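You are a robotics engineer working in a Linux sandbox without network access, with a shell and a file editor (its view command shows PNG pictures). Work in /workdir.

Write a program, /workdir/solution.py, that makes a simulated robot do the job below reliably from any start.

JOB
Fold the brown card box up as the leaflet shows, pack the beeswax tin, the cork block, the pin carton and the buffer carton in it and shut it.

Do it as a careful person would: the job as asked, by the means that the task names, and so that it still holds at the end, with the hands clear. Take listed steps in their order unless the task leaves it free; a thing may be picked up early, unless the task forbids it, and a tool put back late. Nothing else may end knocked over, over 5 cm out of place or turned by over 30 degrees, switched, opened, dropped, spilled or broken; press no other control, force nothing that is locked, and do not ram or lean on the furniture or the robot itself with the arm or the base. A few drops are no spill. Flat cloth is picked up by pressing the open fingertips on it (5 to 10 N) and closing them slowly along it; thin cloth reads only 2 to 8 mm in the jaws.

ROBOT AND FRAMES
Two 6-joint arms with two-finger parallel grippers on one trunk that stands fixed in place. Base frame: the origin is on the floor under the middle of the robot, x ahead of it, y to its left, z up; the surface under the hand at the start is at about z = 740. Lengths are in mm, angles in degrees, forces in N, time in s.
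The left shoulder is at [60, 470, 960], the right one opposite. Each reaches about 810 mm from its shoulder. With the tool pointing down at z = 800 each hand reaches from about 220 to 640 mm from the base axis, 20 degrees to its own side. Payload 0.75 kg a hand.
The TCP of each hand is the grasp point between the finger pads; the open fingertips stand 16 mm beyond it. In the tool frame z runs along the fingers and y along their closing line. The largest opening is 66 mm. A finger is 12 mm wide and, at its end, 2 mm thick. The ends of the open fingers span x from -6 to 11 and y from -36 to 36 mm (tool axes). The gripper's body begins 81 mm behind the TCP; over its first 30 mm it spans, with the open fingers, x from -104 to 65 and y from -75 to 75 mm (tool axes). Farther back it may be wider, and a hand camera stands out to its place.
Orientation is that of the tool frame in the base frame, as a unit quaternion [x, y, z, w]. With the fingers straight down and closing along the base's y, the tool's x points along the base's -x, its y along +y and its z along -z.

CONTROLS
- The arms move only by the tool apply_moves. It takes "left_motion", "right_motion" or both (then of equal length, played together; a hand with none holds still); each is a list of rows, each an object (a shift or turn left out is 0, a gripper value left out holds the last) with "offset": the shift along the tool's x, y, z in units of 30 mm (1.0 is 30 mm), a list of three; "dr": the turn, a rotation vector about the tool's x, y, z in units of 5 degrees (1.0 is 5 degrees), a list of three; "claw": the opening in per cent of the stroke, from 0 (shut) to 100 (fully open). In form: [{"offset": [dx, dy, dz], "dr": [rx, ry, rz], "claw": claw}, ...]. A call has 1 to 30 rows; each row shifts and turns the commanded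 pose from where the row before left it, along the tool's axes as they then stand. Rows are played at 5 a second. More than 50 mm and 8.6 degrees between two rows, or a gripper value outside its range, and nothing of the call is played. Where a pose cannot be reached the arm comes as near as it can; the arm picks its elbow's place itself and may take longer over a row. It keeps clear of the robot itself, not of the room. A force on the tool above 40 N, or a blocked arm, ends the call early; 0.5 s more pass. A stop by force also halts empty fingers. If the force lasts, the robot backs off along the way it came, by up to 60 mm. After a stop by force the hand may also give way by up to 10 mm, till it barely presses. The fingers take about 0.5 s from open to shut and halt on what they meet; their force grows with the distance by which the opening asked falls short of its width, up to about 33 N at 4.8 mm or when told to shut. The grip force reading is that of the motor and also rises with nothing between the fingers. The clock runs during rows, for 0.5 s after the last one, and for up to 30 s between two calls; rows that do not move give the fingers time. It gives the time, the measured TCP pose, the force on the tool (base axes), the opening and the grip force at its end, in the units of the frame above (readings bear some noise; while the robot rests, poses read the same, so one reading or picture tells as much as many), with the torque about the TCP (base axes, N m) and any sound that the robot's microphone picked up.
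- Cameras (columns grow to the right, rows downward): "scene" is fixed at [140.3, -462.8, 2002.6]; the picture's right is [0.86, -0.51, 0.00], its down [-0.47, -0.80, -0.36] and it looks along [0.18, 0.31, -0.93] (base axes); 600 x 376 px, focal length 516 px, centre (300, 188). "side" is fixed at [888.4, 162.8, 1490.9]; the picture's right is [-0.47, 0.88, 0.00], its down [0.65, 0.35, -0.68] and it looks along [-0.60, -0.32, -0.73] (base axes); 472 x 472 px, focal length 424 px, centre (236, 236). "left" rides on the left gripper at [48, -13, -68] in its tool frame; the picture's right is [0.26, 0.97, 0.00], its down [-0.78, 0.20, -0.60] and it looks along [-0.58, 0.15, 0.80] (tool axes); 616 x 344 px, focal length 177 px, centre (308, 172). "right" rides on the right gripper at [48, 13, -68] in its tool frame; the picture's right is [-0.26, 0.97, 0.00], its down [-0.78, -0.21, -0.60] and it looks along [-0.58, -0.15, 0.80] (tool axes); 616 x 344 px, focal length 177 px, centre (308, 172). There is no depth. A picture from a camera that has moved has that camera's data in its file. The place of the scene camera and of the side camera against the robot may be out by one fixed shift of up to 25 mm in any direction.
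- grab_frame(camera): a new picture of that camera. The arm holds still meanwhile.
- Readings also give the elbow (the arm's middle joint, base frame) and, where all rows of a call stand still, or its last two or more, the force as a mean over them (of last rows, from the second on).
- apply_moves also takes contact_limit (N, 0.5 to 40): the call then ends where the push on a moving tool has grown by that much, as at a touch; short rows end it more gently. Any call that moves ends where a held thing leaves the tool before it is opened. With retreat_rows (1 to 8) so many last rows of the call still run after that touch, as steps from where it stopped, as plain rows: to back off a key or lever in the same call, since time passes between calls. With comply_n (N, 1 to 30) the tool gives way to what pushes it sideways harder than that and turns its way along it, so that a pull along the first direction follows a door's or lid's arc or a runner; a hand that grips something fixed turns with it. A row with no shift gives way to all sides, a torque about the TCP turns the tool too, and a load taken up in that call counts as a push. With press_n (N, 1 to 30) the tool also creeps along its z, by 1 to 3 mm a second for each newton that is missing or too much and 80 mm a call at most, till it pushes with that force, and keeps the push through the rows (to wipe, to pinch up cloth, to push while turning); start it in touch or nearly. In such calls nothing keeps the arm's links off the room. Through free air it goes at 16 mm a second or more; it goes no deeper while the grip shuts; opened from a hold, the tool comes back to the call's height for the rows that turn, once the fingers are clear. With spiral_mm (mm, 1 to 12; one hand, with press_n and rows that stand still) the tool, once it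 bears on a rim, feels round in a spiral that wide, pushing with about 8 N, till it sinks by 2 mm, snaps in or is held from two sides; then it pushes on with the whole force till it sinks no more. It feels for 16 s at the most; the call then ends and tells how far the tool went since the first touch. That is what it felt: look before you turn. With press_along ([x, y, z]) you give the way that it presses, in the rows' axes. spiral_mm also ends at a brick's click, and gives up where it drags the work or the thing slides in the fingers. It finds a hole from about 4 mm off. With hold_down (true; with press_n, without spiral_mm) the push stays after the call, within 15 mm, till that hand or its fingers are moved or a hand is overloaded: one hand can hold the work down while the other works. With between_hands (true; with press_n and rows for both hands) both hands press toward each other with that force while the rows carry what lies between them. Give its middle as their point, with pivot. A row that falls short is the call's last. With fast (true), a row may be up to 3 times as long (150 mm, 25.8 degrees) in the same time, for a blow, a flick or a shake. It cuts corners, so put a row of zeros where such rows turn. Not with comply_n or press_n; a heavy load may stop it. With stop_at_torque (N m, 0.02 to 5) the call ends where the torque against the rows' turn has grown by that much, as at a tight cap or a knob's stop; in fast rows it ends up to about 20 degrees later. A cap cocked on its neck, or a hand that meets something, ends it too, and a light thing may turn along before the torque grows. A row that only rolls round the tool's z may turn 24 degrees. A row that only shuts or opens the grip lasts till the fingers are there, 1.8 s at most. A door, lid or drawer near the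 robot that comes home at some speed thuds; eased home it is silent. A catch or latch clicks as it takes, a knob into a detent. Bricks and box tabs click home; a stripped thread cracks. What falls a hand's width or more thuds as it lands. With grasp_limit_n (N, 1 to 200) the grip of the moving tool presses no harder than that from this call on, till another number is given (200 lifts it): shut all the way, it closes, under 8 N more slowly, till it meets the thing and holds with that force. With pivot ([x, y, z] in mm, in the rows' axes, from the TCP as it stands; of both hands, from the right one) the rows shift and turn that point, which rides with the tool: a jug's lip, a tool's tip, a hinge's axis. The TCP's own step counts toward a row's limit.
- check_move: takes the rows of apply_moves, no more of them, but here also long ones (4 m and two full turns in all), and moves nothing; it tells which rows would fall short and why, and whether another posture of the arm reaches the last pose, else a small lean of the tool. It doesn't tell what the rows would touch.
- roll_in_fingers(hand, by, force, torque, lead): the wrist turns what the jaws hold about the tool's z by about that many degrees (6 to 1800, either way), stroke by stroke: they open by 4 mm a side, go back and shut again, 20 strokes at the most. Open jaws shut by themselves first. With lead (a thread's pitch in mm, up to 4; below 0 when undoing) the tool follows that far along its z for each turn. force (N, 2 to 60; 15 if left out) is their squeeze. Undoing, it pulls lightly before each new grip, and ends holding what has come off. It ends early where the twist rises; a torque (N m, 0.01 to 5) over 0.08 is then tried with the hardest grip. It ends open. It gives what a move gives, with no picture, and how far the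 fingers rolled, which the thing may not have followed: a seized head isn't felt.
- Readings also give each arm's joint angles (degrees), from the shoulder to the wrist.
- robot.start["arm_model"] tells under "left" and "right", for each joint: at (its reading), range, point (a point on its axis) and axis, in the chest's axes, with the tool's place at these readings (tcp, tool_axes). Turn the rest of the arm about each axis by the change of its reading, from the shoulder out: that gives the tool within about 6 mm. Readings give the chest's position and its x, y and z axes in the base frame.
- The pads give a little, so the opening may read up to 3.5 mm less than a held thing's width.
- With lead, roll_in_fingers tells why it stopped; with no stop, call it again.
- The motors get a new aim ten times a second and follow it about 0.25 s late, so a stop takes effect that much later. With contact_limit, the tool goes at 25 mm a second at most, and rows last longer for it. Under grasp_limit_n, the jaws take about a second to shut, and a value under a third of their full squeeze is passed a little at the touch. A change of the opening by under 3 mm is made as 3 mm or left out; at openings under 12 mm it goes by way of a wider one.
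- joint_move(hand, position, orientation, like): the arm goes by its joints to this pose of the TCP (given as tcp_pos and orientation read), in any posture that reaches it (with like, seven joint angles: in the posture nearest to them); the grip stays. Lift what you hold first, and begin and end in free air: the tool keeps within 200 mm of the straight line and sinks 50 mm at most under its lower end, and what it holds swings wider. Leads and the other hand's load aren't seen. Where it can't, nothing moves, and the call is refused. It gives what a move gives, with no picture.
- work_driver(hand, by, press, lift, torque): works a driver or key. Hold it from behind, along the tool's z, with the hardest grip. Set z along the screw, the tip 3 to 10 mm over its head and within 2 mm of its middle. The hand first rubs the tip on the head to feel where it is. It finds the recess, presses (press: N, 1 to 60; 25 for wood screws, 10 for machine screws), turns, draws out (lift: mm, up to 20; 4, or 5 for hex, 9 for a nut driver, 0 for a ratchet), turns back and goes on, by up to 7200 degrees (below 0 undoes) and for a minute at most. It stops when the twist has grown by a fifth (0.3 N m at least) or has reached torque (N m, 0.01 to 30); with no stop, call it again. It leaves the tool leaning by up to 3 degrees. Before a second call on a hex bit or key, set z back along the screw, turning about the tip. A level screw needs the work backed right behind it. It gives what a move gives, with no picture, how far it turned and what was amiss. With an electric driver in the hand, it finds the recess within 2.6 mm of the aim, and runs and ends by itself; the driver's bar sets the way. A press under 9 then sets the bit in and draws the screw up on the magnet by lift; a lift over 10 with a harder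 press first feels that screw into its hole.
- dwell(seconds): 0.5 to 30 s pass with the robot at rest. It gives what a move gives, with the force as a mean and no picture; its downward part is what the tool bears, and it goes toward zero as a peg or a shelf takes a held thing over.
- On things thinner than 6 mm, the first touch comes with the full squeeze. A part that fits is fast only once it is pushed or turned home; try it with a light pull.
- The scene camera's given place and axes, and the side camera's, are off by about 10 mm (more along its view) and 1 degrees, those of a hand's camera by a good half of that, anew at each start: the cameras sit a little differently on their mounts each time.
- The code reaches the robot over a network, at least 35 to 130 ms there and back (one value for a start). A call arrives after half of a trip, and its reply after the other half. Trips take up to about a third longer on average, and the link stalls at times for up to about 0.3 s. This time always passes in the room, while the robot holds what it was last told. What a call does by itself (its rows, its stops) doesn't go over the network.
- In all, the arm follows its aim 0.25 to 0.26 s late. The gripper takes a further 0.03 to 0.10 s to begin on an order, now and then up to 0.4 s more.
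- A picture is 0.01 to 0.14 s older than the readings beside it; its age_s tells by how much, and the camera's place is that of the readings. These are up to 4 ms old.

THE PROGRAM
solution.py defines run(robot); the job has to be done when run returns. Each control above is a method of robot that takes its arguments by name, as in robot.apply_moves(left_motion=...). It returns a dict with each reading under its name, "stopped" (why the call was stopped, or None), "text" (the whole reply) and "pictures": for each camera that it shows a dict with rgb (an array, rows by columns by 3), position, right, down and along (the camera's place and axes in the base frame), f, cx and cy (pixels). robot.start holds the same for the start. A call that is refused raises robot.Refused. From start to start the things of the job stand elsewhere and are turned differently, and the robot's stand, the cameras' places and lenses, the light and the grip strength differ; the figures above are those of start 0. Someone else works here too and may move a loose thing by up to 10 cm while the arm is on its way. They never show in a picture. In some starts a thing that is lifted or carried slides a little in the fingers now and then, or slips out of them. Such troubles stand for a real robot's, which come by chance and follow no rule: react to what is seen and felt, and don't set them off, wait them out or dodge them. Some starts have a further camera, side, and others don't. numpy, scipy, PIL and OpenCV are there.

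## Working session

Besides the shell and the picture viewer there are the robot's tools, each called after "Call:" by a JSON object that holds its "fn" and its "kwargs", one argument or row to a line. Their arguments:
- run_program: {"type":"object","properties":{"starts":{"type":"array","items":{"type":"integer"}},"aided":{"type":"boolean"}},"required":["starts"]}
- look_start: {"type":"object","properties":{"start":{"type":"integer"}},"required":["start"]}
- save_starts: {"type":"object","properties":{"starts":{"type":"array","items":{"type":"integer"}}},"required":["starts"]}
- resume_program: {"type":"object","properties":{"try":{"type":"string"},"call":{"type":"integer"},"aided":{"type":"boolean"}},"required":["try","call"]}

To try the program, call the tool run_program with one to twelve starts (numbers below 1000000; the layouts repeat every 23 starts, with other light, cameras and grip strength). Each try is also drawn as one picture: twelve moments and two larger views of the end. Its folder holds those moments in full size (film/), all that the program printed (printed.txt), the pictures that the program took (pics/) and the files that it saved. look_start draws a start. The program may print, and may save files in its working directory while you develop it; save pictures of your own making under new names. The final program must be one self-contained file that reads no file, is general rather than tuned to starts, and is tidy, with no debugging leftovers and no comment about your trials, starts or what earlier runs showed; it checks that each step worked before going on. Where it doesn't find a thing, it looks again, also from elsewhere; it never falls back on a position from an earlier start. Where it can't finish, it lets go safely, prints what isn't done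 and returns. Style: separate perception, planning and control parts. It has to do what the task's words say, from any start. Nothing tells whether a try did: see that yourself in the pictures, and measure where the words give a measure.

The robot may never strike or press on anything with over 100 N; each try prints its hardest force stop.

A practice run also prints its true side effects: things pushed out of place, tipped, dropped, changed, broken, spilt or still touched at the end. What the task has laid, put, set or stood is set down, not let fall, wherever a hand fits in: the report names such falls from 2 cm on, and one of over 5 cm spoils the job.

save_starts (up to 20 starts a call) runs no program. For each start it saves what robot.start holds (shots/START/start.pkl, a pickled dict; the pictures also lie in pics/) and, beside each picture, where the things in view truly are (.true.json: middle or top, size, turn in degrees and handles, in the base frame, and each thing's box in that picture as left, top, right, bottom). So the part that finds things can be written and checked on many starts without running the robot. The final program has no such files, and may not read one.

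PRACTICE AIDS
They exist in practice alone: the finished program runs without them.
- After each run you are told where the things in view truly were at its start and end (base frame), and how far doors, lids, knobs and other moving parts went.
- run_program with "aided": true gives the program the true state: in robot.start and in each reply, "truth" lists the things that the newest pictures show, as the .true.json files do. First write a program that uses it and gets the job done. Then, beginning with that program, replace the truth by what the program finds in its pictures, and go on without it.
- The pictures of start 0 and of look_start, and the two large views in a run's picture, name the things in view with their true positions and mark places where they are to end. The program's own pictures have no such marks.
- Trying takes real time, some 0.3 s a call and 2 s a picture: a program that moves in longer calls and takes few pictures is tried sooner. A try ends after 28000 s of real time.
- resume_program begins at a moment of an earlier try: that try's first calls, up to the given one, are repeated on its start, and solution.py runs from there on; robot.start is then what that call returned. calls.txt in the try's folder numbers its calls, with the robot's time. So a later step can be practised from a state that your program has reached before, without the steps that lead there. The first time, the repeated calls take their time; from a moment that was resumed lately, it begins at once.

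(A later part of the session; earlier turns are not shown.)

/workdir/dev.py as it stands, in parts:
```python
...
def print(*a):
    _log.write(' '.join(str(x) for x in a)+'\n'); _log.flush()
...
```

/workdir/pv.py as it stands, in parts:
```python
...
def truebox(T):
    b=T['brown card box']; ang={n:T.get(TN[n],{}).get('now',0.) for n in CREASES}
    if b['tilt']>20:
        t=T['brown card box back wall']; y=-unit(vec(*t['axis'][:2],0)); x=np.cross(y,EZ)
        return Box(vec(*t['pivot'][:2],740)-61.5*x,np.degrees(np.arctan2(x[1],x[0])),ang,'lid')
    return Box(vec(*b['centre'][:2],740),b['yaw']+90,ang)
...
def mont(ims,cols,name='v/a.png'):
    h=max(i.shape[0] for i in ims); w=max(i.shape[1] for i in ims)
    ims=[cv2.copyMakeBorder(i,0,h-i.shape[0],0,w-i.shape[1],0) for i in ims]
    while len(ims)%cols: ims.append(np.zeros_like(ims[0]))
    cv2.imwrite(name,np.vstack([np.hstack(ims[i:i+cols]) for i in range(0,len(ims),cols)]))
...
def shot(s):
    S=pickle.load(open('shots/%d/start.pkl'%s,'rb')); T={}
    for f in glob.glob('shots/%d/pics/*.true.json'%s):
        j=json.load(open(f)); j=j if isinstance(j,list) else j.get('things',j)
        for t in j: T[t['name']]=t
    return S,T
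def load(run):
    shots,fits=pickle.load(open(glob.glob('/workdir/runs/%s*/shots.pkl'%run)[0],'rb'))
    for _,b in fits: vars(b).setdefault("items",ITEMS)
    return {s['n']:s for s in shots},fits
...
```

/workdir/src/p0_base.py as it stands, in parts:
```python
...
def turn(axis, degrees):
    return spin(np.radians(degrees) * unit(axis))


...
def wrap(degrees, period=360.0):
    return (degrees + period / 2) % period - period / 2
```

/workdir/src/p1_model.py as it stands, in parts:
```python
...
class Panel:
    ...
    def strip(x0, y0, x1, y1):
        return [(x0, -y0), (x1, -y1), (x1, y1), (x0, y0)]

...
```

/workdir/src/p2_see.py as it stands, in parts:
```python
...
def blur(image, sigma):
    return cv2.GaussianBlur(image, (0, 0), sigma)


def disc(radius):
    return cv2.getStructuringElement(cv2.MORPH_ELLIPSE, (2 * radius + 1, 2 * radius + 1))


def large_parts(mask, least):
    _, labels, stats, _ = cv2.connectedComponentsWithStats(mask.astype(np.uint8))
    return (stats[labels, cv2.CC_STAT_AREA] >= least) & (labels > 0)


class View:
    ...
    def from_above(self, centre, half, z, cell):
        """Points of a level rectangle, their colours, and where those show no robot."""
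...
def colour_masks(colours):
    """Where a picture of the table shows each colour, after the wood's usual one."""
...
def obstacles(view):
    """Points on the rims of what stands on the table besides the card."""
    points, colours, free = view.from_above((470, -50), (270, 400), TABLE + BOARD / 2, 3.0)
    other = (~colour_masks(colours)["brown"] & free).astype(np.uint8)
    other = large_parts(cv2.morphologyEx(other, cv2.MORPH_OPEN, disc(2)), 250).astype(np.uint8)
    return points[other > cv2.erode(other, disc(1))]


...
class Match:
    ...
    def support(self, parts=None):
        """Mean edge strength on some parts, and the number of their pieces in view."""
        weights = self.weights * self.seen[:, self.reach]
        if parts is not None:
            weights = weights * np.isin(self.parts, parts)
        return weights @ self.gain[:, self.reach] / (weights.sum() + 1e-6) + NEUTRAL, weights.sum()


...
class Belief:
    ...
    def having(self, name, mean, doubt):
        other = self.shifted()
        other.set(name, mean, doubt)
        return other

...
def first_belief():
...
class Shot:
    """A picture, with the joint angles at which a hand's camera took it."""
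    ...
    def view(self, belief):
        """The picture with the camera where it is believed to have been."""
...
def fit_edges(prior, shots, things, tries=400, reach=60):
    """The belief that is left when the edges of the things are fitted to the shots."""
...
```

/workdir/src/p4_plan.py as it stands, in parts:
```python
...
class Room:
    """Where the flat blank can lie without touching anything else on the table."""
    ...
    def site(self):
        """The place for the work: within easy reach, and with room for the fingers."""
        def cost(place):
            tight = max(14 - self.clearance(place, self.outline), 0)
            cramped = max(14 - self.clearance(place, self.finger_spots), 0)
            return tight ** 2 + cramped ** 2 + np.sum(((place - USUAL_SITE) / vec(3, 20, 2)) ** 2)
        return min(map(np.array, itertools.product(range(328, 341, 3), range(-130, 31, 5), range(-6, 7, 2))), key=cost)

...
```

View /workdir/v/a.png

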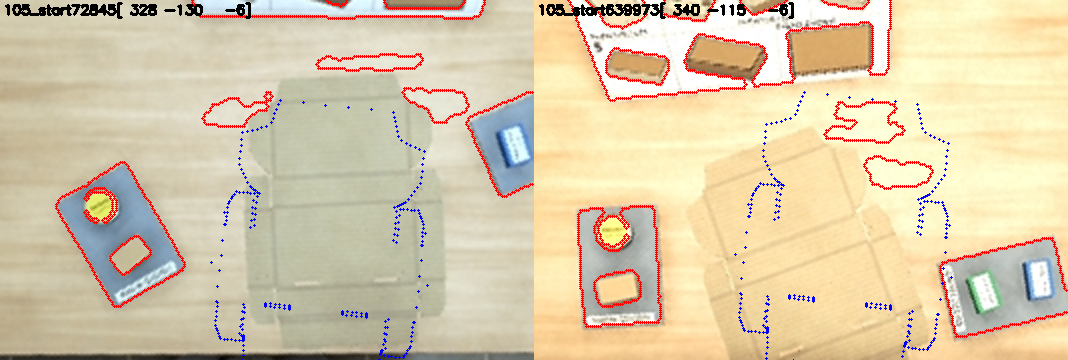

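```bash
cd /workdir; ls shots | tr '\n' ' '; echo; ls runs/100_start68/pics | head -8; cat runs/100_start68/pics/001_scene.json 2>/dev/null | head -30; python3 -c "
from pv import *
S,T=shot(0)
for k,t in T.items():
    if 'card box' not in k: print(t)
"; sed -n 148,613p src/p2_see.py
```

```text
0 1 10 11 12 13 14 15 16 17 18 19 2 20 21 22 3 4 5 6 7 8 9 
000_left.json
000_left.png
000_right.json
000_right.png
000_scene.json
000_scene.png
000_side.json
000_side.png
{'name': 'beeswax tin', 'centre': [407.0, 185.0, 758.0], 'size': [51.0, 51.0, 18.0], 'yaw': -88.0, 'tilt': 0, 'foot_top_z': [749.0, 767.0], 'box': [330, 136, 353, 159]}
{'name': 'cork block', 'centre': [324.0, 183.0, 758.0], 'size': [56.0, 36.0, 18.0], 'yaw': -80.0, 'tilt': 0, 'foot_top_z': [749.0, 767.0], 'box': [339, 100, 371, 122]}
{'name': 'pin carton', 'centre': [322.0, -381.0, 758.0], 'size': [56.0, 36.0, 18.0], 'yaw': 95.0, 'tilt': 0, 'foot_top_z': [749.0, 767.0], 'box': [0, 2, 28, 36]}
{'name': 'buffer carton', 'centre': [404.0, -366.0, 758.0], 'size': [56.0, 36.0, 18.0], 'yaw': 106.0, 'tilt': 0, 'foot_top_z': [749.0, 767.0], 'box': [1, 67, 67, 94]}
{'name': 'spare goods board', 'centre': [369.0, -373.0, 744.0], 'size': [120.0, 180.0, 9.0], 'yaw': 100.0, 'tilt': 0, 'foot_top_z': [740.0, 749.0], 'box': [0, 0, 103, 114]}
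# ----------------------------------------------------------------------------
# Perception: fitting the edges of a model to pictures
# ----------------------------------------------------------------------------

@dataclass
class Edges:
    """Pieces of the edges of a model, and how the unknowns move them."""
    points: np.ndarray
    along: np.ndarray
    kinds: np.ndarray
    weights: np.ndarray
    parts: np.ndarray
    motion: np.ndarray = None   # by piece, axis and unknown

    @classmethod
    def of_lines(cls, lines, view):
        """Cut lines (start, end, kind, weight, part) into pieces."""
        starts, ends, kinds, weights, parts = map(np.array, zip(*lines))
        distance = np.linalg.norm((starts + ends) / 2 - view.position, axis=1)
        length = np.minimum(PIECE * distance / view.f, 25)
        counts = (np.linalg.norm(ends - starts, axis=1) / length).astype(int) + 1
        line = np.repeat(np.arange(len(lines)), counts)
        along = ((ends - starts) / counts[:, None])[line]
        steps = np.concatenate([np.arange(count) + 0.5 for count in counts])
        return cls(starts[line] + steps[:, None] * along, along, kinds[line], weights[line], parts[line])

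    def take(self, chosen):
        return Edges(*(values[chosen] for values in vars(self).values()))


def swing(points, pivot, axis):
    """Motion of points for each degree of a turn."""
    return np.radians(np.cross(axis, points - pivot))


def slides(points, pivot):
    """Motion of points with a thing's x, y and heading."""
    return [np.tile(EX, (len(points), 1)), np.tile(EY, (len(points), 1)), swing(points, pivot, EZ)]


def inside(outline, points):
    """Which points lie in a convex outline."""
    sides = np.roll(outline, -1, 0) - outline
    offsets = points[:, None, :2] - outline
    turns = sides[:, 0] * offsets[..., 1] - sides[:, 1] * offsets[..., 0]
    return (turns > 0).all(1) | (turns < 0).all(1)


def unhidden(edges, frames, view):
    """Which pieces no panel of the box hides."""
    seen = np.ones(len(edges.points), bool)
    for name, (rot, shift) in frames.items():
        local, eye = (edges.points - shift) @ rot, (view.position - shift) @ rot
        height, eye_height = local[:, 2] - CARD / 2, eye[2] - CARD / 2
        behind = (height * np.sign(eye_height) < -1.2) & (edges.parts != name)
        share = (height / (height - eye_height + 1e-9))[behind, None]
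        seen[behind] &= ~inside(PANELS[name].outline, local[behind] + share * (eye - local[behind]))
    seen[0] |= not seen.any()
    return seen


def box_edges(box, view):
    """Visible edges of the box, moved by its x, y and heading and by each crease."""
    frames = box.frames()
    eyes = {name: (view.position - shift) @ rot for name, (rot, shift) in frames.items()}
    lines = []

    def add(name, start, end, kind=STEP, weight=1.0):
        rot, shift = frames[name]
        lines.append((rot @ start + shift, rot @ end + shift, kind, weight, name))

    for name, start, end, outward in CUTS:
        sight = eyes[name] - np.append((start + end) / 2, 0)
        face = CARD * view.f * (sight[:2] @ outward) / (sight @ sight)      # pixels that the cut is wide
        if face > 0.8 and abs(outward[1]) > 0.6:
            add(name, np.append(start, CARD / 2), np.append(end, CARD / 2), FLUTES, min(face, 2.5))
        for z, in_view in ((CARD, eyes[name][2] > CARD), (0, eyes[name][2] < 0)):
            if in_view or face > 0:
                add(name, np.append(start, z), np.append(end, z))
    for name, (start, end) in CREASES.items():
        panel, angle = PANELS[name], box.angles[name]
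        corner = CARD / 2 * (EZ + np.tan(np.radians(min(angle, 110) / 2)) * panel.out)
        side = 1 if min(eyes[name][2], eyes[panel.parent][2]) > CARD else -0.7
        add(name, start + side * corner, end + side * corner, BAND if angle < 15 else STEP)
    edges = Edges.of_lines(lines, view)
    motion = slides(edges.points, box.origin)
    for name in CREASES:
        (rot, shift), panel = frames[name], PANELS[name]
        carried = np.isin(edges.parts, beyond(name)) - float(box.root in beyond(name))
        motion.append(carried[:, None] * swing(edges.points, rot @ panel.hinge + shift, rot @ panel.axis))
    return replace(edges, motion=np.stack(motion, -1)).take(unhidden(edges, frames, view))


def item_edges(name, item, place, box, view):
    """Visible edges of an item, moved by its x, y, heading and the height of its top."""
    rot, top = turn(EZ, place[2]), place[[0, 1, 3]]
    lines = []
    for outline in (item.outline, item.label):
        corners = np.insert(outline, 2, 0, axis=1) @ rot.T + top if outline is not None else []
        for start, end in zip(corners, np.roll(corners, -1, 0)):
            if outline is item.label or not item.round:
                lines.append((start, end, STEP, 1.0, name))
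            if outline is item.outline and (view.position - start) @ np.cross(end - start, EZ) > 0:
                lines.append((start - item.height * EZ, end - item.height * EZ, STEP, 1.0, name))
    edges = Edges.of_lines(lines, view)
    motion = slides(edges.points, top) + [np.tile(EZ, (len(edges.points), 1))]
    return replace(edges, motion=np.stack(motion, -1)).take(unhidden(edges, box.frames(), view))


def smooth(profiles, sigma, order=0):
    return gaussian_filter1d(profiles, sigma, axis=1, order=order, mode="nearest")


def step_strength(light, tint, warmth):
    """How much of a sharp edge there is along each profile (0 to 1)."""
    trust = np.clip(np.exp(light) / 130, 0, 1)
    slope = np.sqrt(np.gradient(light, axis=1) ** 2 + (6 * trust * smooth(tint, 1.3, 1)) ** 2
                    + (0.7 * trust * smooth(warmth, 0.8, 1)) ** 2)
    around = smooth(slope, 4)
    peak = np.maximum(slope - 0.85 * around, 0)
    return peak / (peak + 0.008 + 0.35 * around)


def band_strength(light, tint, widths):
    """How much of a soft dark band of a given width there is along each profile."""
    depth = np.zeros_like(light)
    sigmas = vec(1.2, 2.0, 3.2)
    nearest = np.abs(np.log(sigmas / widths[:, None])).argmin(1)
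    for i, sigma in enumerate(sigmas):
        level = smooth((light - 1.5 * tint)[nearest == i], 0.6 * sigma)
        away = int(2.2 * sigma + 0.5)
        sides = np.roll(level, away, 1) - level, np.roll(level, -away, 1) - level
        depth[nearest == i] = np.maximum(np.minimum(*sides) + 0.3 * np.maximum(*sides), 0)
    return depth ** 2 / (depth ** 2 + 0.045 ** 2)


def flute_strength(strips):
    """How much of a narrow dashed line there is across each strip of lightness."""
    ripple = np.abs(np.diff(strips, axis=1)).mean(1)
    peak = np.maximum(ripple - smooth(ripple, 4), 0)
    return peak ** 2 / (peak ** 2 + 0.035 ** 2)


def crowding(pixels, normals, length, fluted):
    """How many pieces like it lie on each piece in the picture, itself included."""
    offsets = pixels[None] - pixels[:, None]
    across = np.einsum("nka,na->nk", offsets, normals)
    along = np.sqrt(np.maximum((offsets ** 2).sum(2) - across ** 2, 0))
    overlap = np.exp(-across ** 2 / 3) * np.clip(1 - 2 * along / (length + length.T), 0, 1)
    return (overlap * (np.abs(normals @ normals.T) > 0.95) * (fluted == fluted[:, None])).sum(1).clip(1)


def profiles(view, edges, reach):
    """For each piece in view: part, weight, motion across itself, and what lies across it."""
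    pixels = view.project(edges.points)
    chosen = ((pixels > -reach / 2) & (pixels < view.size + reach / 2)).all(1)
    chosen &= view.local(edges.points)[:, 2] > 25
    chosen[0] = True
    edges, pixels = edges.take(chosen), pixels[chosen]
    local = view.local(edges.points)
    piece = view.project(edges.points + edges.along / 2) - view.project(edges.points - edges.along / 2)
    length = np.linalg.norm(piece, axis=1, keepdims=True) + 1e-9
    normals = piece[:, ::-1] * [1, -1] / length
    moved = view.pixels(local + 0.01 * edges.motion.transpose(2, 0, 1) @ view.axes)
    flow = 100 * np.einsum("kna,na->nk", moved - pixels, normals)

    stretch = np.linspace(-0.44, 0.44, 9)[:, None] * (piece / length * np.clip(length, 7, 2 * PIECE))[:, None]
    across = np.arange(-reach - 8, reach + 9)[:, None] * normals[:, None]
    grid = (pixels[:, None, None] + stretch[:, :, None] + across[:, None]).astype(np.float32)
    strips = cv2.remap(view.planes, grid.reshape(-1, grid.shape[2], 2), None, cv2.INTER_LINEAR)
    strips = strips.reshape(*grid.shape[:3], 4)
    light, tint, warmth, free = np.moveaxis(strips.mean(1), -1, 0)
    bands = band_strength(light, tint, 1.5 * view.f / np.maximum(local[:, 2], 25))
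    by_kind = [step_strength(light, tint, warmth), bands, flute_strength(strips[..., 0])]
    strength = np.choose(edges.kinds[:, None], by_kind)
    seen = smooth(free, 1.0) > 0.99
    crowd = crowding(pixels, normals, length, edges.kinds == FLUTES)
    weights = edges.weights * np.minimum(length[:, 0] / PIECE, 1.3) / crowd
    return edges.parts, weights, flow, (strength * seen)[:, 8:-8], seen[:, 8:-8]


class Match:
    """The edges of a model laid over pictures, with what these show across each piece."""

    def __init__(self, scenes, reach):
        self.scenes, self.reach = scenes, reach
        self.parts, self.weights, self.flow, self.strength, self.seen = map(
            np.concatenate, zip(*(profiles(view, edges, reach) for view, edges in scenes)))
        self.gain = (maximum_filter1d(self.strength, 2, axis=1) - NEUTRAL) * self.seen

    def read(self, table, offsets):
        columns = np.clip(offsets + self.reach + 0.5, 0, 2 * self.reach).astype(np.int32)
        return table.ravel()[columns + np.arange(len(table)) * table.shape[1]]

    def pull(self, sigma):
        """For each place on a profile: where the edge near it lies, and how sure that is."""
        peaks = self.strength ** 3
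        mass = smooth(peaks, sigma) + 1e-9
        places = smooth(peaks * np.arange(-self.reach, self.reach + 1), sigma) / mass
        return places, mass / (mass + 0.06 / sigma)

    def search(self, start, sigmas, tries, rng):
        """Values of the unknowns, in units of their doubt, that fit best; the best first."""
        _, spans, ways = np.linalg.svd(self.flow * np.sqrt(self.weights)[:, None], full_matrices=False)
        ways = ways[:max(3, np.count_nonzero(spans > 1))].T
        flow, prior = self.flow @ ways, start @ ways
        pairs = (flow[:, :, None] * flow[:, None]).reshape(len(flow), -1)
        steps = 1.2 * rng.standard_normal((tries, len(prior))) - prior
        steps[0] = 0
        for sigma in sigmas:
            places, certainty = self.pull(sigma)
            for _ in range(3):
                offsets = steps @ flow.T
                weights = self.read(certainty, offsets) * self.weights / (sigma ** 2 + 1)
                known = (weights @ pairs).reshape(-1, len(prior), len(prior)) + np.eye(len(prior))
                wanted = (weights * self.read(places, offsets)) @ flow - prior
                steps = np.linalg.solve(known, wanted[..., None])[..., 0]
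            worth = self.read(self.gain, steps @ flow.T) @ self.weights - 0.5 * ((steps + prior) ** 2).sum(1)
            steps = steps[np.argsort(-worth)[:max(len(steps) // 2, 1)]]
        best = steps[:1]
        for step in steps:
            if len(best) < 4 and np.abs((best - step) @ flow.T).max(1).min() > 5:
                best = np.vstack([best, step])
        return (best + prior) @ ways.T

    def worth(self):
        return self.gain[:, self.reach] @ self.weights

    def known(self):
        """Information that the pictures give about the unknowns."""
        weights = self.pull(1.0)[1][:, self.reach] * self.weights / 4
        return self.flow.T @ (self.flow * weights[:, None])

    def support(self, parts=None):
        """Mean edge strength on some parts, and the number of their pieces in view."""
        weights = self.weights * self.seen[:, self.reach]
        if parts is not None:
            weights = weights * np.isin(self.parts, parts)
        return weights @ self.gain[:, self.reach] / (weights.sum() + 1e-6) + NEUTRAL, weights.sum()


# ----------------------------------------------------------------------------
# Perception: one estimate of the cameras, the arms' true angles and the things
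# ----------------------------------------------------------------------------

JOINT_DOUBT = vec(1.0, 0.6, 0.6, 2.5, 1.8, 2.5)
HAND_MOUNT_DOUBT = vec(4, 4, 8, 0.5, 0.5, 0.5)
SCENE_MOUNT_DOUBT = vec(15, 15, 25, 1, 1, 1)
SLACK_DOUBT = vec(0.9, 0.9, 0.9, 0.3, 0.3, 0.3)     # of a hand's pose, anew in each picture
FINGER_CORNER = vec(7.6, 33.8, 0.3)                 # of an open finger, from between the tips


class Belief:
    """Named groups of unknowns: their expected values, and the covariance of all."""

    def __init__(self, sizes, root):
        ends = np.cumsum(list(sizes.values()))
        self.slots = {name: np.arange(end - size, end) for (name, size), end in zip(sizes.items(), ends)}
        self.mean, self.cov, self.root = np.zeros(ends[-1]), 1e-4 * np.eye(ends[-1]), root
        self.items = ITEMS      # as they look, the way up they lie

    def __getitem__(self, name):
        return self.mean[self.slots[name]]

    def shifted(self, step=0.0):
        other = copy.copy(self)
        other.mean, other.cov = self.mean + step, self.cov.copy()
        return other

    def set(self, name, mean, doubt):
        slots = self.slots[name]
        self.cov[slots] = self.cov[:, slots] = 0
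        self.mean[slots], self.cov[slots, slots] = mean, np.square(doubt)

    def having(self, name, mean, doubt):
        other = self.shifted()
        other.set(name, mean, doubt)
        return other

    def loosen(self, name, doubt):
        self.cov[self.slots[name], self.slots[name]] += np.square(doubt)

    def slopes(self, function):
        """Change of function(belief) with each unknown."""
        steps = 1e-3 * np.eye(len(self.mean))
        return 1e3 * (np.array([function(self.shifted(step)) for step in steps]) - function(self)).T

    def measure(self, function, seen, doubt):
        """Take in a measured value of function(belief), unless it is far from the expected one."""
        slopes, miss = self.slopes(function), seen - function(self)
        inverse = np.linalg.inv(slopes @ self.cov @ slopes.T + doubt ** 2 * np.eye(len(miss)))
        if miss @ inverse @ miss < 25:
            gain = self.cov @ slopes.T @ inverse
            self.mean, self.cov = self.mean + gain @ miss, self.cov - gain @ slopes @ self.cov

    @property
    def latched(self):
        return self["wall top"][0] + self["inner wall"][0] > 160

    @property
    def box(self):
        x, y, heading = self["box"]
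        return Box(vec(x, y, TABLE), heading, {name: self[name][0] for name in CREASES}, self.root)


def first_belief():
    cameras = {"scene mount": SCENE_MOUNT_DOUBT}
    for hand in HANDS:
        cameras.update({hand + " joints": JOINT_DOUBT, hand + " mount": HAND_MOUNT_DOUBT,
                        hand + " slack": SLACK_DOUBT})
    belief = Belief({**dict.fromkeys(cameras, 6), "box": 3, **dict.fromkeys(CREASES, 1),
                     **dict.fromkeys(ITEMS, 4)}, "base")
    for name, doubt in cameras.items():
        belief.set(name, 0, doubt)
    return belief


class Shot:
    """A picture, with the joint angles at which a hand's camera took it."""

    def __init__(self, camera, picture, chain=None, q=None):
        self.camera, self.given, self.chain, self.q = camera, View(picture), chain, q
        self.read = chain.forward(q) if chain else None
        self.slopes = None

    def mounted(self, belief):
        view, mount = self.given, belief[self.camera + " mount"]
        return view.moved(view.axes @ mount[:3], spin(view.axes @ np.radians(mount[3:])), view.position)

    def view(self, belief):
        """The picture with the camera where it is believed to have been."""
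        if not self.chain:
            return self.mounted(belief)
        tip, rot, _ = self.chain.forward(self.q + np.radians(belief[self.camera + " joints"]))
        slack = belief[self.camera + " slack"]
        return self.mounted(belief).moved(tip - self.read[0] + slack[:3],
                                          spin(np.radians(slack[3:])) @ rot @ self.read[1].T, self.read[0])

    def scene(self, belief, things):
        """The view, and the edges of the things with their motion against it for all unknowns."""
        view, box, found = self.view(belief), belief.box, []
        if self.slopes is None:
            self.slopes = belief.slopes(
                lambda b: (lambda v: np.r_[v.position, rotvec_of(v.axes @ view.axes.T)])(self.view(b)))
        for thing in things:
            if thing == "box":
                edges, names = box_edges(box, view), ["box", *CREASES]
            else:
                edges, names = item_edges(thing, belief.items[thing], belief[thing], box, view), [thing]
            sight = (edges.points - view.position)[:, None]
            motion = -self.slopes[:3] - np.cross(self.slopes[3:].T, sight).swapaxes(1, 2)
            motion[..., np.concatenate([belief.slots[name] for name in names])] = edges.motion
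            found.append(vars(replace(edges, motion=motion)).values())
        return view, Edges(*map(np.concatenate, zip(*found)))

    def finger_corners(self, belief):
        tip, rot, _ = self.read
        corners = FINGER_CORNER * [(1, -SIGN[self.camera], 1), (1, SIGN[self.camera], 1)]
        return self.mounted(belief).project(tip + corners @ rot.T).ravel()

    def find_finger_corners(self, belief):
        ways = np.array([(1, -1), (-0.2, -1)]) * [SIGN[self.camera], 1]
        expected = self.finger_corners(belief).reshape(2, 2)
        return np.concatenate([finger_corner(self.given.rgb, near, way) for near, way in zip(expected, ways)])


@dataclass
class Fit:
    belief: Belief
    worth: float
    match: Match


def fit_edges(prior, shots, things, tries=400, reach=60):
    """The belief that is left when the edges of the things are fitted to the shots."""
    prior, rng = prior.shifted(), np.random.default_rng(0)
    for hand in HANDS:
        prior.set(hand + " slack", 0, SLACK_DOUBT)
    root = np.linalg.cholesky(prior.cov + 1e-6 * np.eye(len(prior.mean)))

    def match_at(units, reach):
        scenes = [shot.scene(prior.shifted(root @ units), things) for shot in shots]
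        return Match([(view, replace(edges, motion=edges.motion @ root)) for view, edges in scenes], reach)

    fits, none = [], np.zeros(len(root))
    for units in match_at(none, reach).search(none, (7, 4.5, 3, 2, 1.2), tries, rng):
        for near, sigmas in ((16, (3, 2, 1.2)), (8, (1.5, 1.0))):
            units = match_at(units, near).search(units, sigmas, 1, rng)[0]
        match = match_at(units, 4)
        fits.append(Fit(prior.shifted(root @ units), match.worth() - 0.5 * units @ units, match))
    best = max(fits, key=lambda fit: fit.worth)
    best.belief.cov = root @ np.linalg.solve(best.match.known() + np.eye(len(root)), root.T)
    return best


def best_fit(priors, shots, things, **options):
    return max((fit_edges(prior, shots, things, **options) for prior in priors), key=lambda fit: fit.worth)


def places_by_edges(belief, shots, thing, centre, half, steps):
    """Likely places and headings of a thing in some range, by its edges alone; the best first."""
    ranked, rng, slots = [], np.random.default_rng(0), belief.slots[thing][:3]
    for place in itertools.product(*(c + s * np.arange(-(h // s), h // s + 1) for c, h, s in zip(centre, half, steps))):
        guess = belief.shifted()
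        guess.mean[slots] = place
        root = np.eye(len(guess.mean))[:, slots] * steps / 2

        def match_at(units, reach):
            scenes = [shot.scene(guess.shifted(root @ units), [thing]) for shot in shots]
            return Match([(view, replace(edges, motion=edges.motion @ root)) for view, edges in scenes], reach)

        units = match_at(np.zeros(3), 30).search(np.zeros(3), (4, 2.5, 1.5), 60, rng)[0]
        ranked.append((match_at(units, 4).worth(), place + units * steps / 2))
    return [place for _, place in sorted(ranked, key=lambda entry: -entry[0])[:6]]


def find_box(belief, shots, centre, half):
    """Look for the box, folded as believed, anywhere in a range of x, y and heading."""
    places = places_by_edges(belief, shots, "box", centre, half, vec(50, 50, 12))
    return best_fit([belief.having("box", place, (6, 6, 2)) for place in places], shots, ["box"], tries=100)


def best_item_fit(fits):
    fits = [fit for fit in fits if fit and fit.match.support()[0] > GOOD_ITEM_FIT and fit.match.support()[1] > 4]
    return max(fits, key=lambda fit: fit.worth, default=None)


def item_levels(item):
    """Heights of an item's top: on a board, and on the table or in the box."""
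    return TABLE + item.height + vec(BOARD, CARD / 2)


def fit_item(belief, shot, name, places):
    """Fit an item from some likely places, and again at the level of what it lies on. Gives None if it isn't there."""
    item = belief.items[name]

    def fitted(places, doubt):
        doubts = doubt + 1, doubt + 1, 0.1 if item.round else 6, doubt
        return best_item_fit(fit_edges(belief.having(name, place, doubts), [shot], [name], tries=100, reach=24)
                             for place in places)

    fit, (on_board, low_down) = fitted(places, 5), item_levels(item)
    if fit and fit.belief[name][3] < on_board + 3:
        *place, top = fit.belief[name]
        in_box = inside(PANELS["base"].outline, (vec(*place[:2], TABLE)[None] - belief.box.origin) @ belief.box.rot)[0]
        fit = fitted([(*place, low_down if in_box or top < low_down + 1 else on_board)], 2) or fit
    return fit


def find_item(belief, shot, name, centre, half, handled):
    """Look for an item in a range of x and y; in a small one also off its board, and fallen over if it was handled."""
    def search(look, by_colour):
        on_board, low_down = item_levels(look)
        lying = belief.having(name, (0, 0, 0, on_board - 2 if by_colour else low_down), 1)
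        lying.items = belief.items | {name: look}
        places = (item_guesses(shot.view(belief), look, centre, half, on_board - 2)[:1] if by_colour else
                  places_by_edges(lying, [shot], name, (*centre, 0), (*half, 75), vec(24, 24, 25)))
        return fit_item(lying, shot, name, [(*place, lying[name][3]) for place in places])

    item = ITEMS[name]
    fit = search(item, by_colour=True)
    if max(half) > 100 or fit and (not handled or fit.match.support()[0] > CLEAR_ITEM_FIT):
        return fit
    stands_out = item.colour != "brown"     # off its board a brown item is coloured like all round it
    looks = item.fallen() if handled else [] if stands_out else [item]
    return best_item_fit([fit] + [search(look, stands_out) for look in looks])
```

```bash
cd /workdir; nproc; for s in "(340,-105,-2)" "(340,-115,-6)" "(340,-115,0)" "(340,-115,4)"; do (python3 dry.py 600 "[$s]" 0 > v/dry_$RANDOM.txt 2>&1 &) ; done; sleep 100; cat v/dry_*.txt | cut -c1-200; rm v/dry_*.txt
```

```text
2
(340, -115, -6)
      beeswax tin tilt 20
      cork block tilt 20
      pin carton tilt 20
      buffer carton tilt 20
   2 fold the left side up q5r=21@33
   3 fold the right side up q5r=24@193 jump=16@191
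   4 fold the left front ear in q5r=24@33
   5 fold the right front ear in plat=11@65 q5r=15@214
   6 fold the front wall up liml1=1@65<247 q5r=16@244 plat=7@242
   7 bend the wall top liml1=0@46 FAIL=the left hand cannot reach [398. -57. 743.]@[280, 46] box:left side=3@111 box:left back ear=5@111
   8 roll the inner wall in liml1=5@33 plat=4@319 q5r=21@325 hands=2@65
   9 fold the left back ear in q5r=19@33
   10 fold the right back ear in q5r=23@212
   11 fold the back wall up plat=5@55<52 q5r=26@240 liml1=2@240 FAIL=the left hand cannot reach [255. -16. 788.]@[260, 240] box:left side=-1@111 box:right side=-1@111 box:front wall=8@111 box:wall top
   12 fold the left wing in plat=5@65<144 liml1=0@170<189 FAIL=the left hand cannot reach [439. -28. 746.]@[189, 189, 170] box:lid=8@111
   13 fold the right wing in FAIL=the left hand cannot reach [432. -94. 828.]@[187, 44, 37]
   14 fold the flap plat=5@55<52 q5r=23@369
   15 pack the beeswax tin plat=12@55<52
   16 pack the cork block liml1=6@65<160
   17 pack the pin carton q5r=19@55<120
   18 pack the buffer carton q5r=22@65<160
   19 shut the lid q5r=17@111 hands=12@65<49 jump=14@59 liml1=4@88 plat=3@76
(340, -105, -2)
      beeswax tin tilt 20
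      cork block tilt 20
      pin carton tilt 20
      buffer carton tilt 20
   2 fold the left side up q5r=24@33
   3 fold the right side up q5r=27@193
   4 fold the left front ear in q5r=26@33
   5 fold the right front ear in plat=14@212 q5r=16@214
   6 fold the front wall up q5r=14@244 jump=15@240 plat=11@242 liml1=5@65<247
   7 bend the wall top q5r=17@55 hands=6@286
   8 roll the inner wall in q5r=20@325 hands=2@65 plat=11@325
   9 fold the left back ear in q5r=22@33
   10 fold the right back ear in q5r=25@212
   11 fold the back wall up plat=10@55<52 q5r=25@240 liml1=3@242
   13 fold the right wing in liml1=5@33
   14 fold the flap q5r=17@371 jump=20@371 box:front wall=-1@111 box:left front ear=-1@111 box:wall top=-1@111 box:inner wall=0@111 box:left side=9@111
   15 pack the beeswax tin box:front wall=5@111 box:left front ear=8@111 box:wall top=6@111
   16 pack the cork block box:front wall=8@111 box:wall top=9@111
   17 pack the pin carton q5r=19@55<120 box:front wall=0@111 box:wall top=-1@111 box:inner wall=-1@111
   18 pack the buffer carton q5r=25@65<160 box:front wall=6@111 box:wall top=7@111
   19 shut the lid box:left side=-1@37<43 box:front wall=-1@37<43 box:wall top=-1@37<43 box:inner wall=-1@37<43 box:left front ear=-1@37<43 hands=12@65<49 plat=3@76 jump=14@63 q5r=16@105
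```

```bash
cd /workdir; sleep 20; pkill -f dry.py; for s in "(340,-115,0),(340,-90,-6),(340,30,6)" "(340,-120,4),(340,30,-6),(340,-100,6)"; do python3 dry.py 600 "[$s]" 0 > v/dry_$RANDOM.txt 2>&1 & done; wait; cat v/dry_*.txt | grep -o "^(.*\|^ *[0-9]* [a-z ]* \|lim[a-z0-9]*=[^ ]*\|FAIL.*\]@" | tr '\n' ' ' | sed 's/(3/\n(3/g' | sed 's/  */ /g' | python3 -c "
import sys,re
for l in sys.stdin:
    m=re.match(r'\(.*?\)',l)
    if m: print(m[0],[(a,b.strip()) for a,b in re.findall(r' (\d+) [a-z ]+? ((?:lim\S+ ?|FAIL.*?@ ?)+)',l)])
"; rm v/dry_*.txt
```

```text
(340, -115, 0) [('6', 'limr5=4@242 liml1=4@65<247'), ('11', 'liml1=3@242')]
(340, -90, -6) [('6', 'liml1=4@65<247'), ('11', 'liml1=4@242')]
(340, 30, 6) []
(340, -120, 4) [('6', 'limr5=1@242 liml1=5@65<247'), ('16', 'liml1=6@65<160')]
(340, 30, -6) []
(340, -100, 6) [('6', 'limr5=2@242 liml1=4@65<247')]
```

Call:
{"fn": "save_starts", "kwargs": {
  "starts": [700001,700102,700203,700304,700405,700506,700607,700708,700809,700910,701011,701112,701213,701314,701415,701516,701617,701718,701819,701920]
}}

```text
shots/700001: start.pkl, pics/000_scene.true.json, pics/000_right.true.json, pics/000_left.true.json, pics/000_side.true.json
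shots/700102: start.pkl, pics/000_scene.true.json, pics/000_right.true.json, pics/000_left.true.json, pics/000_side.true.json
shots/700203: start.pkl, pics/000_scene.true.json, pics/000_right.true.json, pics/000_left.true.json, pics/000_side.true.json
shots/700304: start.pkl, pics/000_scene.true.json, pics/000_right.true.json, pics/000_left.true.json, pics/000_side.true.json
shots/700405: start.pkl, pics/000_scene.true.json, pics/000_right.true.json, pics/000_left.true.json, pics/000_side.true.json
shots/700506: start.pkl, pics/000_scene.true.json, pics/000_right.true.json, pics/000_left.true.json, pics/000_side.true.json
shots/700607: start.pkl, pics/000_scene.true.json, pics/000_right.true.json, pics/000_left.true.json, pics/000_side.true.json
shots/700708: start.pkl, pics/000_scene.true.json, pics/000_right.true.json, pics/000_left.true.json, pics/000_side.true.json
shots/700809: start.pkl, pics/000_scene.true.json, pics/000_right.true.json, pics/000_left.true.json, pics/000_side.true.json
shots/700910: start.pkl, pics/000_scene.true.json, pics/000_right.true.json, pics/000_left.true.json, pics/000_side.true.json
shots/701011: start.pkl, pics/000_scene.true.json, pics/000_right.true.json, pics/000_left.true.json, pics/000_side.true.json
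shots/701112: start.pkl, pics/000_scene.true.json, pics/000_right.true.json, pics/000_left.true.json, pics/000_side.true.json
shots/701213: start.pkl, pics/000_scene.true.json, pics/000_right.true.json, pics/000_left.true.json, pics/000_side.true.json
shots/701314: start.pkl, pics/000_scene.true.json, pics/000_right.true.json, pics/000_left.true.json, pics/000_side.true.json
shots/701415: start.pkl, pics/000_scene.true.json, pics/000_right.true.json, pics/000_left.true.json, pics/000_side.true.json
shots/701516: start.pkl, pics/000_scene.true.json, pics/000_right.true.json, pics/000_left.true.json, pics/000_side.true.json
shots/701617: start.pkl, pics/000_scene.true.json, pics/000_right.true.json, pics/000_left.true.json, pics/000_side.true.json
shots/701718: start.pkl, pics/000_scene.true.json, pics/000_right.true.json, pics/000_left.true.json, pics/000_side.true.json
shots/701819: start.pkl, pics/000_scene.true.json, pics/000_right.true.json, pics/000_left.true.json, pics/000_side.true.json
shots/701920: start.pkl, pics/000_scene.true.json, pics/000_right.true.json, pics/000_left.true.json, pics/000_side.true.json
```

```bash
cd /workdir; ls runs/100_start68/pics | grep scene; cat runs/100_start68/pics/*scene.json | tail -1 | cut -c1-600; ls runs | awk -F_start '{print $2}' | sort -un | wc -l; ls runs/100_start68/pics | head -20
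```

```text
000_scene.json
000_scene.png
004_scene.json
004_scene.png
{"position": [92.4, 33.7, 1741.0], "right": [0.253, -0.9675, 0.0], "down": [-0.932, -0.2438, -0.2684], "along": [0.2597, 0.0679, -0.9633], "f": 374.5, "cx": 300.0, "cy": 188.0, "age_s": 0.131}{"position": [92.4, 33.7, 1741.0], "right": [0.253, -0.9675, 0.0], "down": [-0.932, -0.2438, -0.2684], "along": [0.2597, 0.0679, -0.9633], "f": 374.5, "cx": 300.0, "cy": 188.0, "age_s": 0.109}
81
000_left.json
000_left.png
000_right.json
000_right.png
000_scene.json
000_scene.png
000_side.json
000_side.png
004_scene.json
004_scene.png
009_left.json
009_left.png
010_right.json
010_right.png
013_left.json
013_left.png
014_right.json
014_right.png
022_left.json
022_left.png
```

```bash
cd /workdir; cat > t23.py <<'E'
from pv import *
import os
from PIL import Image
D={}
def add(start,pic,parked):
    S,T=shot(start%23); b=first_belief(); tb=truebox(T); s=Shot('scene',pic)
    fit=fit_edges(b.having('box',(*tb.origin[:2],wrap(tb.heading,180)),(1,1,.3)),[s],['box'],tries=300)
    v=s.view(fit.belief); v.planes=v.planes.astype(np.float32)
    D[start]=(pic,fit.belief,parked); print(start,start%23,parked,'%.2f'%fit.match.support()[0],end='; ',flush=True)
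for d in sorted(glob.glob('runs/*_start*'))[::-1]:
    start=int(d.split('start')[1]); f=sorted(glob.glob(d+'/pics/00[2-6]_scene.json'))
    if start in D or not f or int(d[5:8])<68: continue
    pic=json.load(open(f[0])); pic['rgb']=np.array(Image.open(f[0][:-4]+'png').convert('RGB')); add(start,pic,True)
for d in glob.glob('shots/*'):
    start=int(d[6:])
    if start not in D: add(start,pickle.load(open(d+'/start.pkl','rb'))['pictures']['scene'],False)
pickle.dump(D,open('scenes.pkl','wb'))
E
time python3 t23.py
```

```text
878517 9 True 0.68; 87502 10 True 0.71; 807812 6 True 0.72; 764945 11 True 0.70; 72845 4 True 0.65; 653721 15 True 0.70; 639973 21 True 0.65; 630400 16 True 0.70; 56593 13 True 0.72; 129619 14 True 0.71; 109255 5 True 0.77; 105380 17 True 0.72; 68 22 True 0.71; 460006 6 True 0.72; 4601 1 True 0.77; 9202 2 True 0.71; 920009 9 True 0.64; 690008 8 True 0.68; 67 21 True 0.69; 66 20 True 0.67; 46004 4 True 0.67; 23003 3 True 0.62; 230005 5 True 0.79; 2300 0 True 0.69; 65 19 True 0.71; 64 18 True 0.67; 63 17 True 0.63; 62 16 True 0.70; 61 15 True 0.74; 60 14 True 0.71; 59 13 True 0.70; 58 12 True 0.67; 57 11 True 0.72; 56 10 True 0.64; 55 9 True 0.67; 46 0 True 0.70; 42 19 True 0.70; 54 8 True 0.74; 53 7 True 0.66; 52 6 True 0.67; 51 5 True 0.77; 50 4 True 0.72; 49 3 True 0.68; 48 2 True 0.71; 47 1 True 0.74; 45 22 True 0.69; 44 21 True 0.67; 43 20 True 0.71; 41 18 True 0.69; 40 17 True 0.68; 39 16 True 0.71; 38 15 True 0.71; 37 14 True 0.70; 36 13 True 0.70; 35 12 True 0.71; 34 11 True 0.70; 33 10 True 0.74; 31 8 True 0.71; 29 6 True 0.74; 23 0 True 0.71; 32 9 True 0.72; 30 7 True 0.63; 28 5 True 0.75; 27 4 True 0.68; 26 3 True 0.69; 25 2 True 0.68; 24 1 True 0.75; 8 8 True 0.73; 4 4 True 0.68; 22 22 True 0.67; 11 11 True 0.71; 13 13 True 0.71; 0 0 True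 0.70; 18 18 True 0.67; 6 6 True 0.66; 21 21 True 0.71; 2 2 True 0.69; 16 16 True 0.74; 10 10 True 0.66; 3 3 False 0.69; 701314 21 False 0.68; 700304 0 False 0.69; 701819 20 False 0.64; 700102 5 False 0.74; 5 5 False 0.70; 17 17 False 0.63; 700809 22 False 0.66; 701617 2 False 0.68; 9 9 False 0.54; 14 14 False 0.63; 19 19 False 0.64; 701718 11 False 0.66; 701920 6 False 0.64; 701011 17 False 0.66; 701112 3 False 0.54; 700607 4 False 0.68; 700708 13 False 0.67; 701516 16 False 0.63; 7 7 False 0.65; 700506 18 False 0.63; 701213 12 False 0.68; 700405 9 False 0.68; 701415 7 False 0.58; 20 20 False 0.69; 15 15 False 0.69; 700203 14 False 0.71; 700910 8 False 0.59; 12 12 False 0.62; 700001 19 False 0.66; 1 1 False 0.74; 
real	0m10.374s
user	0m19.667s
sys	0m0.442s
```

```bash
cd /workdir; cat > t24.py <<'E'
from pv import *
from p4_plan import *
D=pickle.load(open('scenes.pkl','rb'))
rows=[]
for start,(pic,b,parked) in D.items():
    S,T=shot(start%23); v=Shot('scene',pic).view(b)
    pts,col,free=v.from_above((470,-50),(270,400),TABLE+BOARD/2,3.0)
    r,g,bl=cv2.split(np.log(blur(col,0.7)+10)); w=r-bl; P=pts.reshape(-1,3)
    board=np.zeros(len(P),bool); near=board.copy()
    for k,t in T.items():
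        if 'board' in k:
            loc=(P[:,:2]-t['centre'][:2])@turn(EZ,t['yaw'])[:2,:2]
            board|=(abs(loc)<vec(*t['size'][:2])/2-6).all(1); near|=(abs(loc)<vec(*t['size'][:2])/2+12).all(1)
    board=board.reshape(w.shape)&free; wood=(~near.reshape(w.shape))&free&(pts[...,0]>240)&(pts[...,0]<560)
    far=(pts[...,0]>660)&free&(g>np.percentile(g,50))
    ob=obstacles(v); site=Room(ob).site()
    rows.append((np.percentile(w[wood],2),start,start%23,parked,np.median(w[wood]),np.median(w[board]) if board.any() else 0,np.percentile(w[far],5) if far.any() else 0,np.median(r[wood]),site))
for x in sorted(rows,key=lambda x:x[0])[:22]+sorted(rows,key=lambda x:x[0])[-4:]: print('%.2f %7d %2d %d wood %.2f board %.2f leaf %.2f red %.2f'%x[:-1],x[-1])
E
time python3 t24.py
```

```text
-0.31   72845  4 1 wood 0.14 board -0.29 leaf -0.14 red 5.35 [337 -55   2]
-0.20       3  3 0 wood 0.29 board -0.16 leaf -0.05 red 5.31 [340 -40   0]
-0.20      42 19 1 wood 0.28 board 0.00 leaf -0.02 red 5.46 [340 -30   0]
-0.18      62 16 1 wood 0.30 board -0.18 leaf -0.04 red 5.30 [340 -60   0]
-0.18       7  7 0 wood 0.27 board -0.20 leaf -0.05 red 5.29 [337 -65   0]
-0.17      48  2 1 wood 0.30 board -0.18 leaf 0.00 red 5.38 [340 -40   0]
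-0.16      29  6 1 wood 0.34 board -0.12 leaf 0.02 red 5.47 [331 -85  -2]
-0.16      16 16 1 wood 0.34 board -0.16 leaf -0.02 red 5.27 [340 -60   0]
-0.16  460006  6 1 wood 0.35 board -0.10 leaf 0.02 red 5.40 [334 -85   0]
-0.15      50  4 1 wood 0.33 board -0.13 leaf 0.00 red 5.41 [ 340 -100   -2]
-0.15  109255  5 1 wood 0.33 board -0.14 leaf -0.02 red 5.34 [337 -45  -2]
-0.14  700304  0 0 wood 0.33 board -0.14 leaf 0.01 red 5.42 [340 -95   0]
-0.14      28  5 1 wood 0.34 board -0.14 leaf 0.02 red 5.39 [337 -45  -2]
-0.13      58 12 1 wood 0.32 board -0.13 leaf 0.00 red 5.54 [340 -40   0]
-0.13  700001 19 0 wood 0.35 board 0.00 leaf 0.03 red 5.28 [328 -60  -6]
-0.13   23003  3 1 wood 0.32 board -0.12 leaf 0.00 red 5.51 [340 -40   0]
-0.12      41 18 1 wood 0.39 board -0.09 leaf 0.02 red 5.33 [331 -65  -2]
-0.12      23  0 1 wood 0.36 board -0.12 leaf 0.02 red 5.44 [340 -55   0]
-0.12      35 12 1 wood 0.36 board -0.12 leaf 0.03 red 5.37 [340 -40   0]
-0.12  700506 18 0 wood 0.33 board -0.09 leaf 0.02 red 5.46 [334 -60  -2]
-0.12      20 20 0 wood 0.37 board -0.04 leaf 0.02 red 5.33 [334   5   0]
-0.11       2  2 1 wood 0.34 board -0.12 leaf 0.02 red 5.34 [340 -40   0]
0.41      38 15 1 wood 0.46 board -0.01 leaf 0.08 red 5.44 [334 -90   4]
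0.41      47  1 1 wood 0.47 board 0.00 leaf 0.11 red 5.46 [337 -70   2]
0.41      33 10 1 wood 0.46 board -0.02 leaf 0.09 red 5.40 [337 -40   0]
0.43    4601  1 1 wood 0.47 board -0.01 leaf 0.10 red 5.45 [337 -60   2]
real	0m25.228s
user	0m25.245s
sys	0m0.255s
```

```bash
cd /workdir; cat > t25.py <<'E'
from pv import *
from p4_plan import *
D=pickle.load(open('scenes.pkl','rb'))
import collections
def cast(pic,gain):
    return pic|{'rgb':np.clip(pic['rgb']*np.array(gain),0,255).astype(np.uint8)}
def old(view):
    points, colours, free = view.from_above((470, -50), (270, 400), TABLE + BOARD / 2, 3.0)
    other = (~colour_masks(colours)["brown"] & free).astype(np.uint8)
    return points,large_parts(cv2.morphologyEx(other, cv2.MORPH_OPEN, disc(2)), 250)
def new(view):
    points, colours, free = view.from_above((470, -50), (270, 400), TABLE + BOARD / 2, 3.0)
    red, _, blue = cv2.split(np.log(blur(colours, 0.7) + 10))
    warmth, clipped = red - blue, colours[..., 0] > 248
    cool = (warmth < np.median(warmth[free]) - 0.19) & (~clipped | (warmth < 0.06)) & free
    return points, large_parts(cv2.morphologyEx(cool.astype(np.uint8), cv2.MORPH_OPEN, disc(2)), 250)
if __name__=='__main__':
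  M=collections.defaultdict(list)
  for start,(pic,b,parked) in D.items():
    if parked: pts,m=old(Shot('scene',pic).view(b)); M[start%23].append(m)
  G={k:(np.mean(v,0)>0.5).astype(np.uint8) for k,v in M.items()}; pickle.dump(G,open('G.pkl','wb'))
  zone=(pts[...,0]>225)&(pts[...,0]<630)&(pts[...,1]>-300)&(pts[...,1]<210)
  for name,fn in (('old',old),('new',new)):
    for gain in ((1,1,1),(.9,1,1.1),(1.1,1,.9),(1.15,1.15,1.15),(1.3,1.3,1.3),(1.05,1.15,1.25),(.7,.7,.7)):
        bad=[]
        for start,(pic,b,parked) in D.items():
            if not parked: continue
            g=G[start%23]; _,m=fn(Shot('scene',cast(pic,gain)).view(b)); m=m.astype(np.uint8)
            fp=((m>cv2.dilate(cv2.morphologyEx(g,cv2.MORPH_CLOSE,disc(12)),disc(4)))&zone).sum(); fn_=((cv2.erode(g,disc(2))>cv2.dilate(m,disc(4)))&zone).sum()
            if fp>20 or fn_>20: bad.append((start,fp,fn_))
        print(name,gain,len(bad),' '.join('%d:%d/%d'%x for x in bad[:9]))
E
time python3 t25.py
```

```text
old (1, 1, 1) 7 72845:546/0 639973:971/0 63:592/0 44:0/81 37:64/7 6:726/0 10:2051/0
old (0.9, 1, 1.1) 43 87502:17428/0 72845:20258/0 639973:7648/0 109255:171/0 460006:157/0 920009:2035/0 67:3406/0 46004:193/0 23003:3307/0
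old (1.1, 1, 0.9) 6 460006:0/68 690008:0/50 44:0/317 37:60/22 6:2213/61 10:252/0
old (1.15, 1.15, 1.15) 24 72845:979/0 639973:6136/0 920009:2007/0 67:2871/0 23003:2706/0 2300:1297/0 63:4742/0 58:2499/0 56:1173/0
old (1.3, 1.3, 1.3) 62 87502:4635/0 807812:1997/1 764945:1929/0 72845:7080/0 653721:2542/0 639973:9297/0 56593:1186/0 105380:334/0 68:1002/0
old (1.05, 1.15, 1.25) 42 87502:12051/0 72845:20258/0 639973:8323/0 109255:152/0 460006:148/0 920009:2272/0 67:3942/0 46004:144/0 23003:3272/0
old (0.7, 0.7, 0.7) 7 72845:625/0 639973:990/0 63:584/0 44:0/81 37:64/7 6:731/0 10:2226/0
new (1, 1, 1) 29 807812:0/301 72845:0/63 56593:0/64 460006:0/65 4601:0/64 67:0/72 46004:0/45 2300:0/62 64:0/77
new (0.9, 1, 1.1) 27 807812:0/62 72845:0/65 639973:0/44 56593:0/64 460006:0/65 46004:0/43 2300:0/62 64:0/54 61:0/49
new (1.1, 1, 0.9) 52 87502:0/302 807812:0/382 72845:0/61 653721:0/79 639973:0/319 56593:0/63 129619:0/518 460006:0/277 4601:0/437
new (1.15, 1.15, 1.15) 36 807812:0/90 72845:0/63 639973:0/1217 56593:0/63 460006:0/65 4601:0/271 690008:0/180 46004:0/45 230005:0/388
new (1.3, 1.3, 1.3) 38 87502:0/302 807812:0/78 72845:0/66 639973:0/1217 56593:0/66 460006:0/69 920009:1071/0 67:0/334 46004:0/46
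new (1.05, 1.15, 1.25) 35 87502:0/302 807812:0/66 72845:0/66 639973:0/341 56593:0/64 460006:0/66 920009:319/0 67:0/317 46004:0/46
new (0.7, 0.7, 0.7) 25 807812:0/62 72845:0/63 56593:0/64 460006:0/66 46004:0/43 2300:0/62 64:0/53 61:0/49 59:0/62
real	0m37.266s
user	0m35.254s
sys	0m3.209s
```

```bash
cd /workdir; cat > t26.py <<'E'
from t25 import *
import t25
G=pickle.load(open('G.pkl','rb')); ims=[]
for start,gain in eval(sys.argv[1]):
    pic,b,_=D[start]; v=Shot('scene',cast(pic,gain)).view(b)
    pts,col,free=v.from_above((470,-50),(270,400),TABLE+BOARD/2,3.0); _,m=new(v); m=m.astype(np.uint8)
    im=np.clip(col,0,255).astype(np.uint8)[...,::-1].copy(); im[m>cv2.erode(m,disc(1))]=(0,0,255)
    w=np.log(blur(col,0.7)+10); w=w[...,0]-w[...,2]
    im=np.hstack([im,cv2.applyColorMap(np.clip((w-np.median(w[free]))*300+170,0,255).astype(np.uint8),cv2.COLORMAP_JET)])
    im=np.ascontiguousarray(im.transpose(1,0,2)[::-1,::-1]); cv2.putText(im,'%d %s %.2f'%(start,gain,np.median(w[free])),(3,14),0,0.4,(0,0,0),1); ims.append(im)
mont(ims,4)
E
python3 t26.py "[(807812,(1,1,1)),(639973,(1,1,1)),(639973,(1.15,1.15,1.15)),(920009,(1.3,1.3,1.3)),(10,(1,1,1)),(6,(1,1,1)),(129619,(1.1,1,.9)),(72845,(1,1,1))]"
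```

```text
(no output)
```

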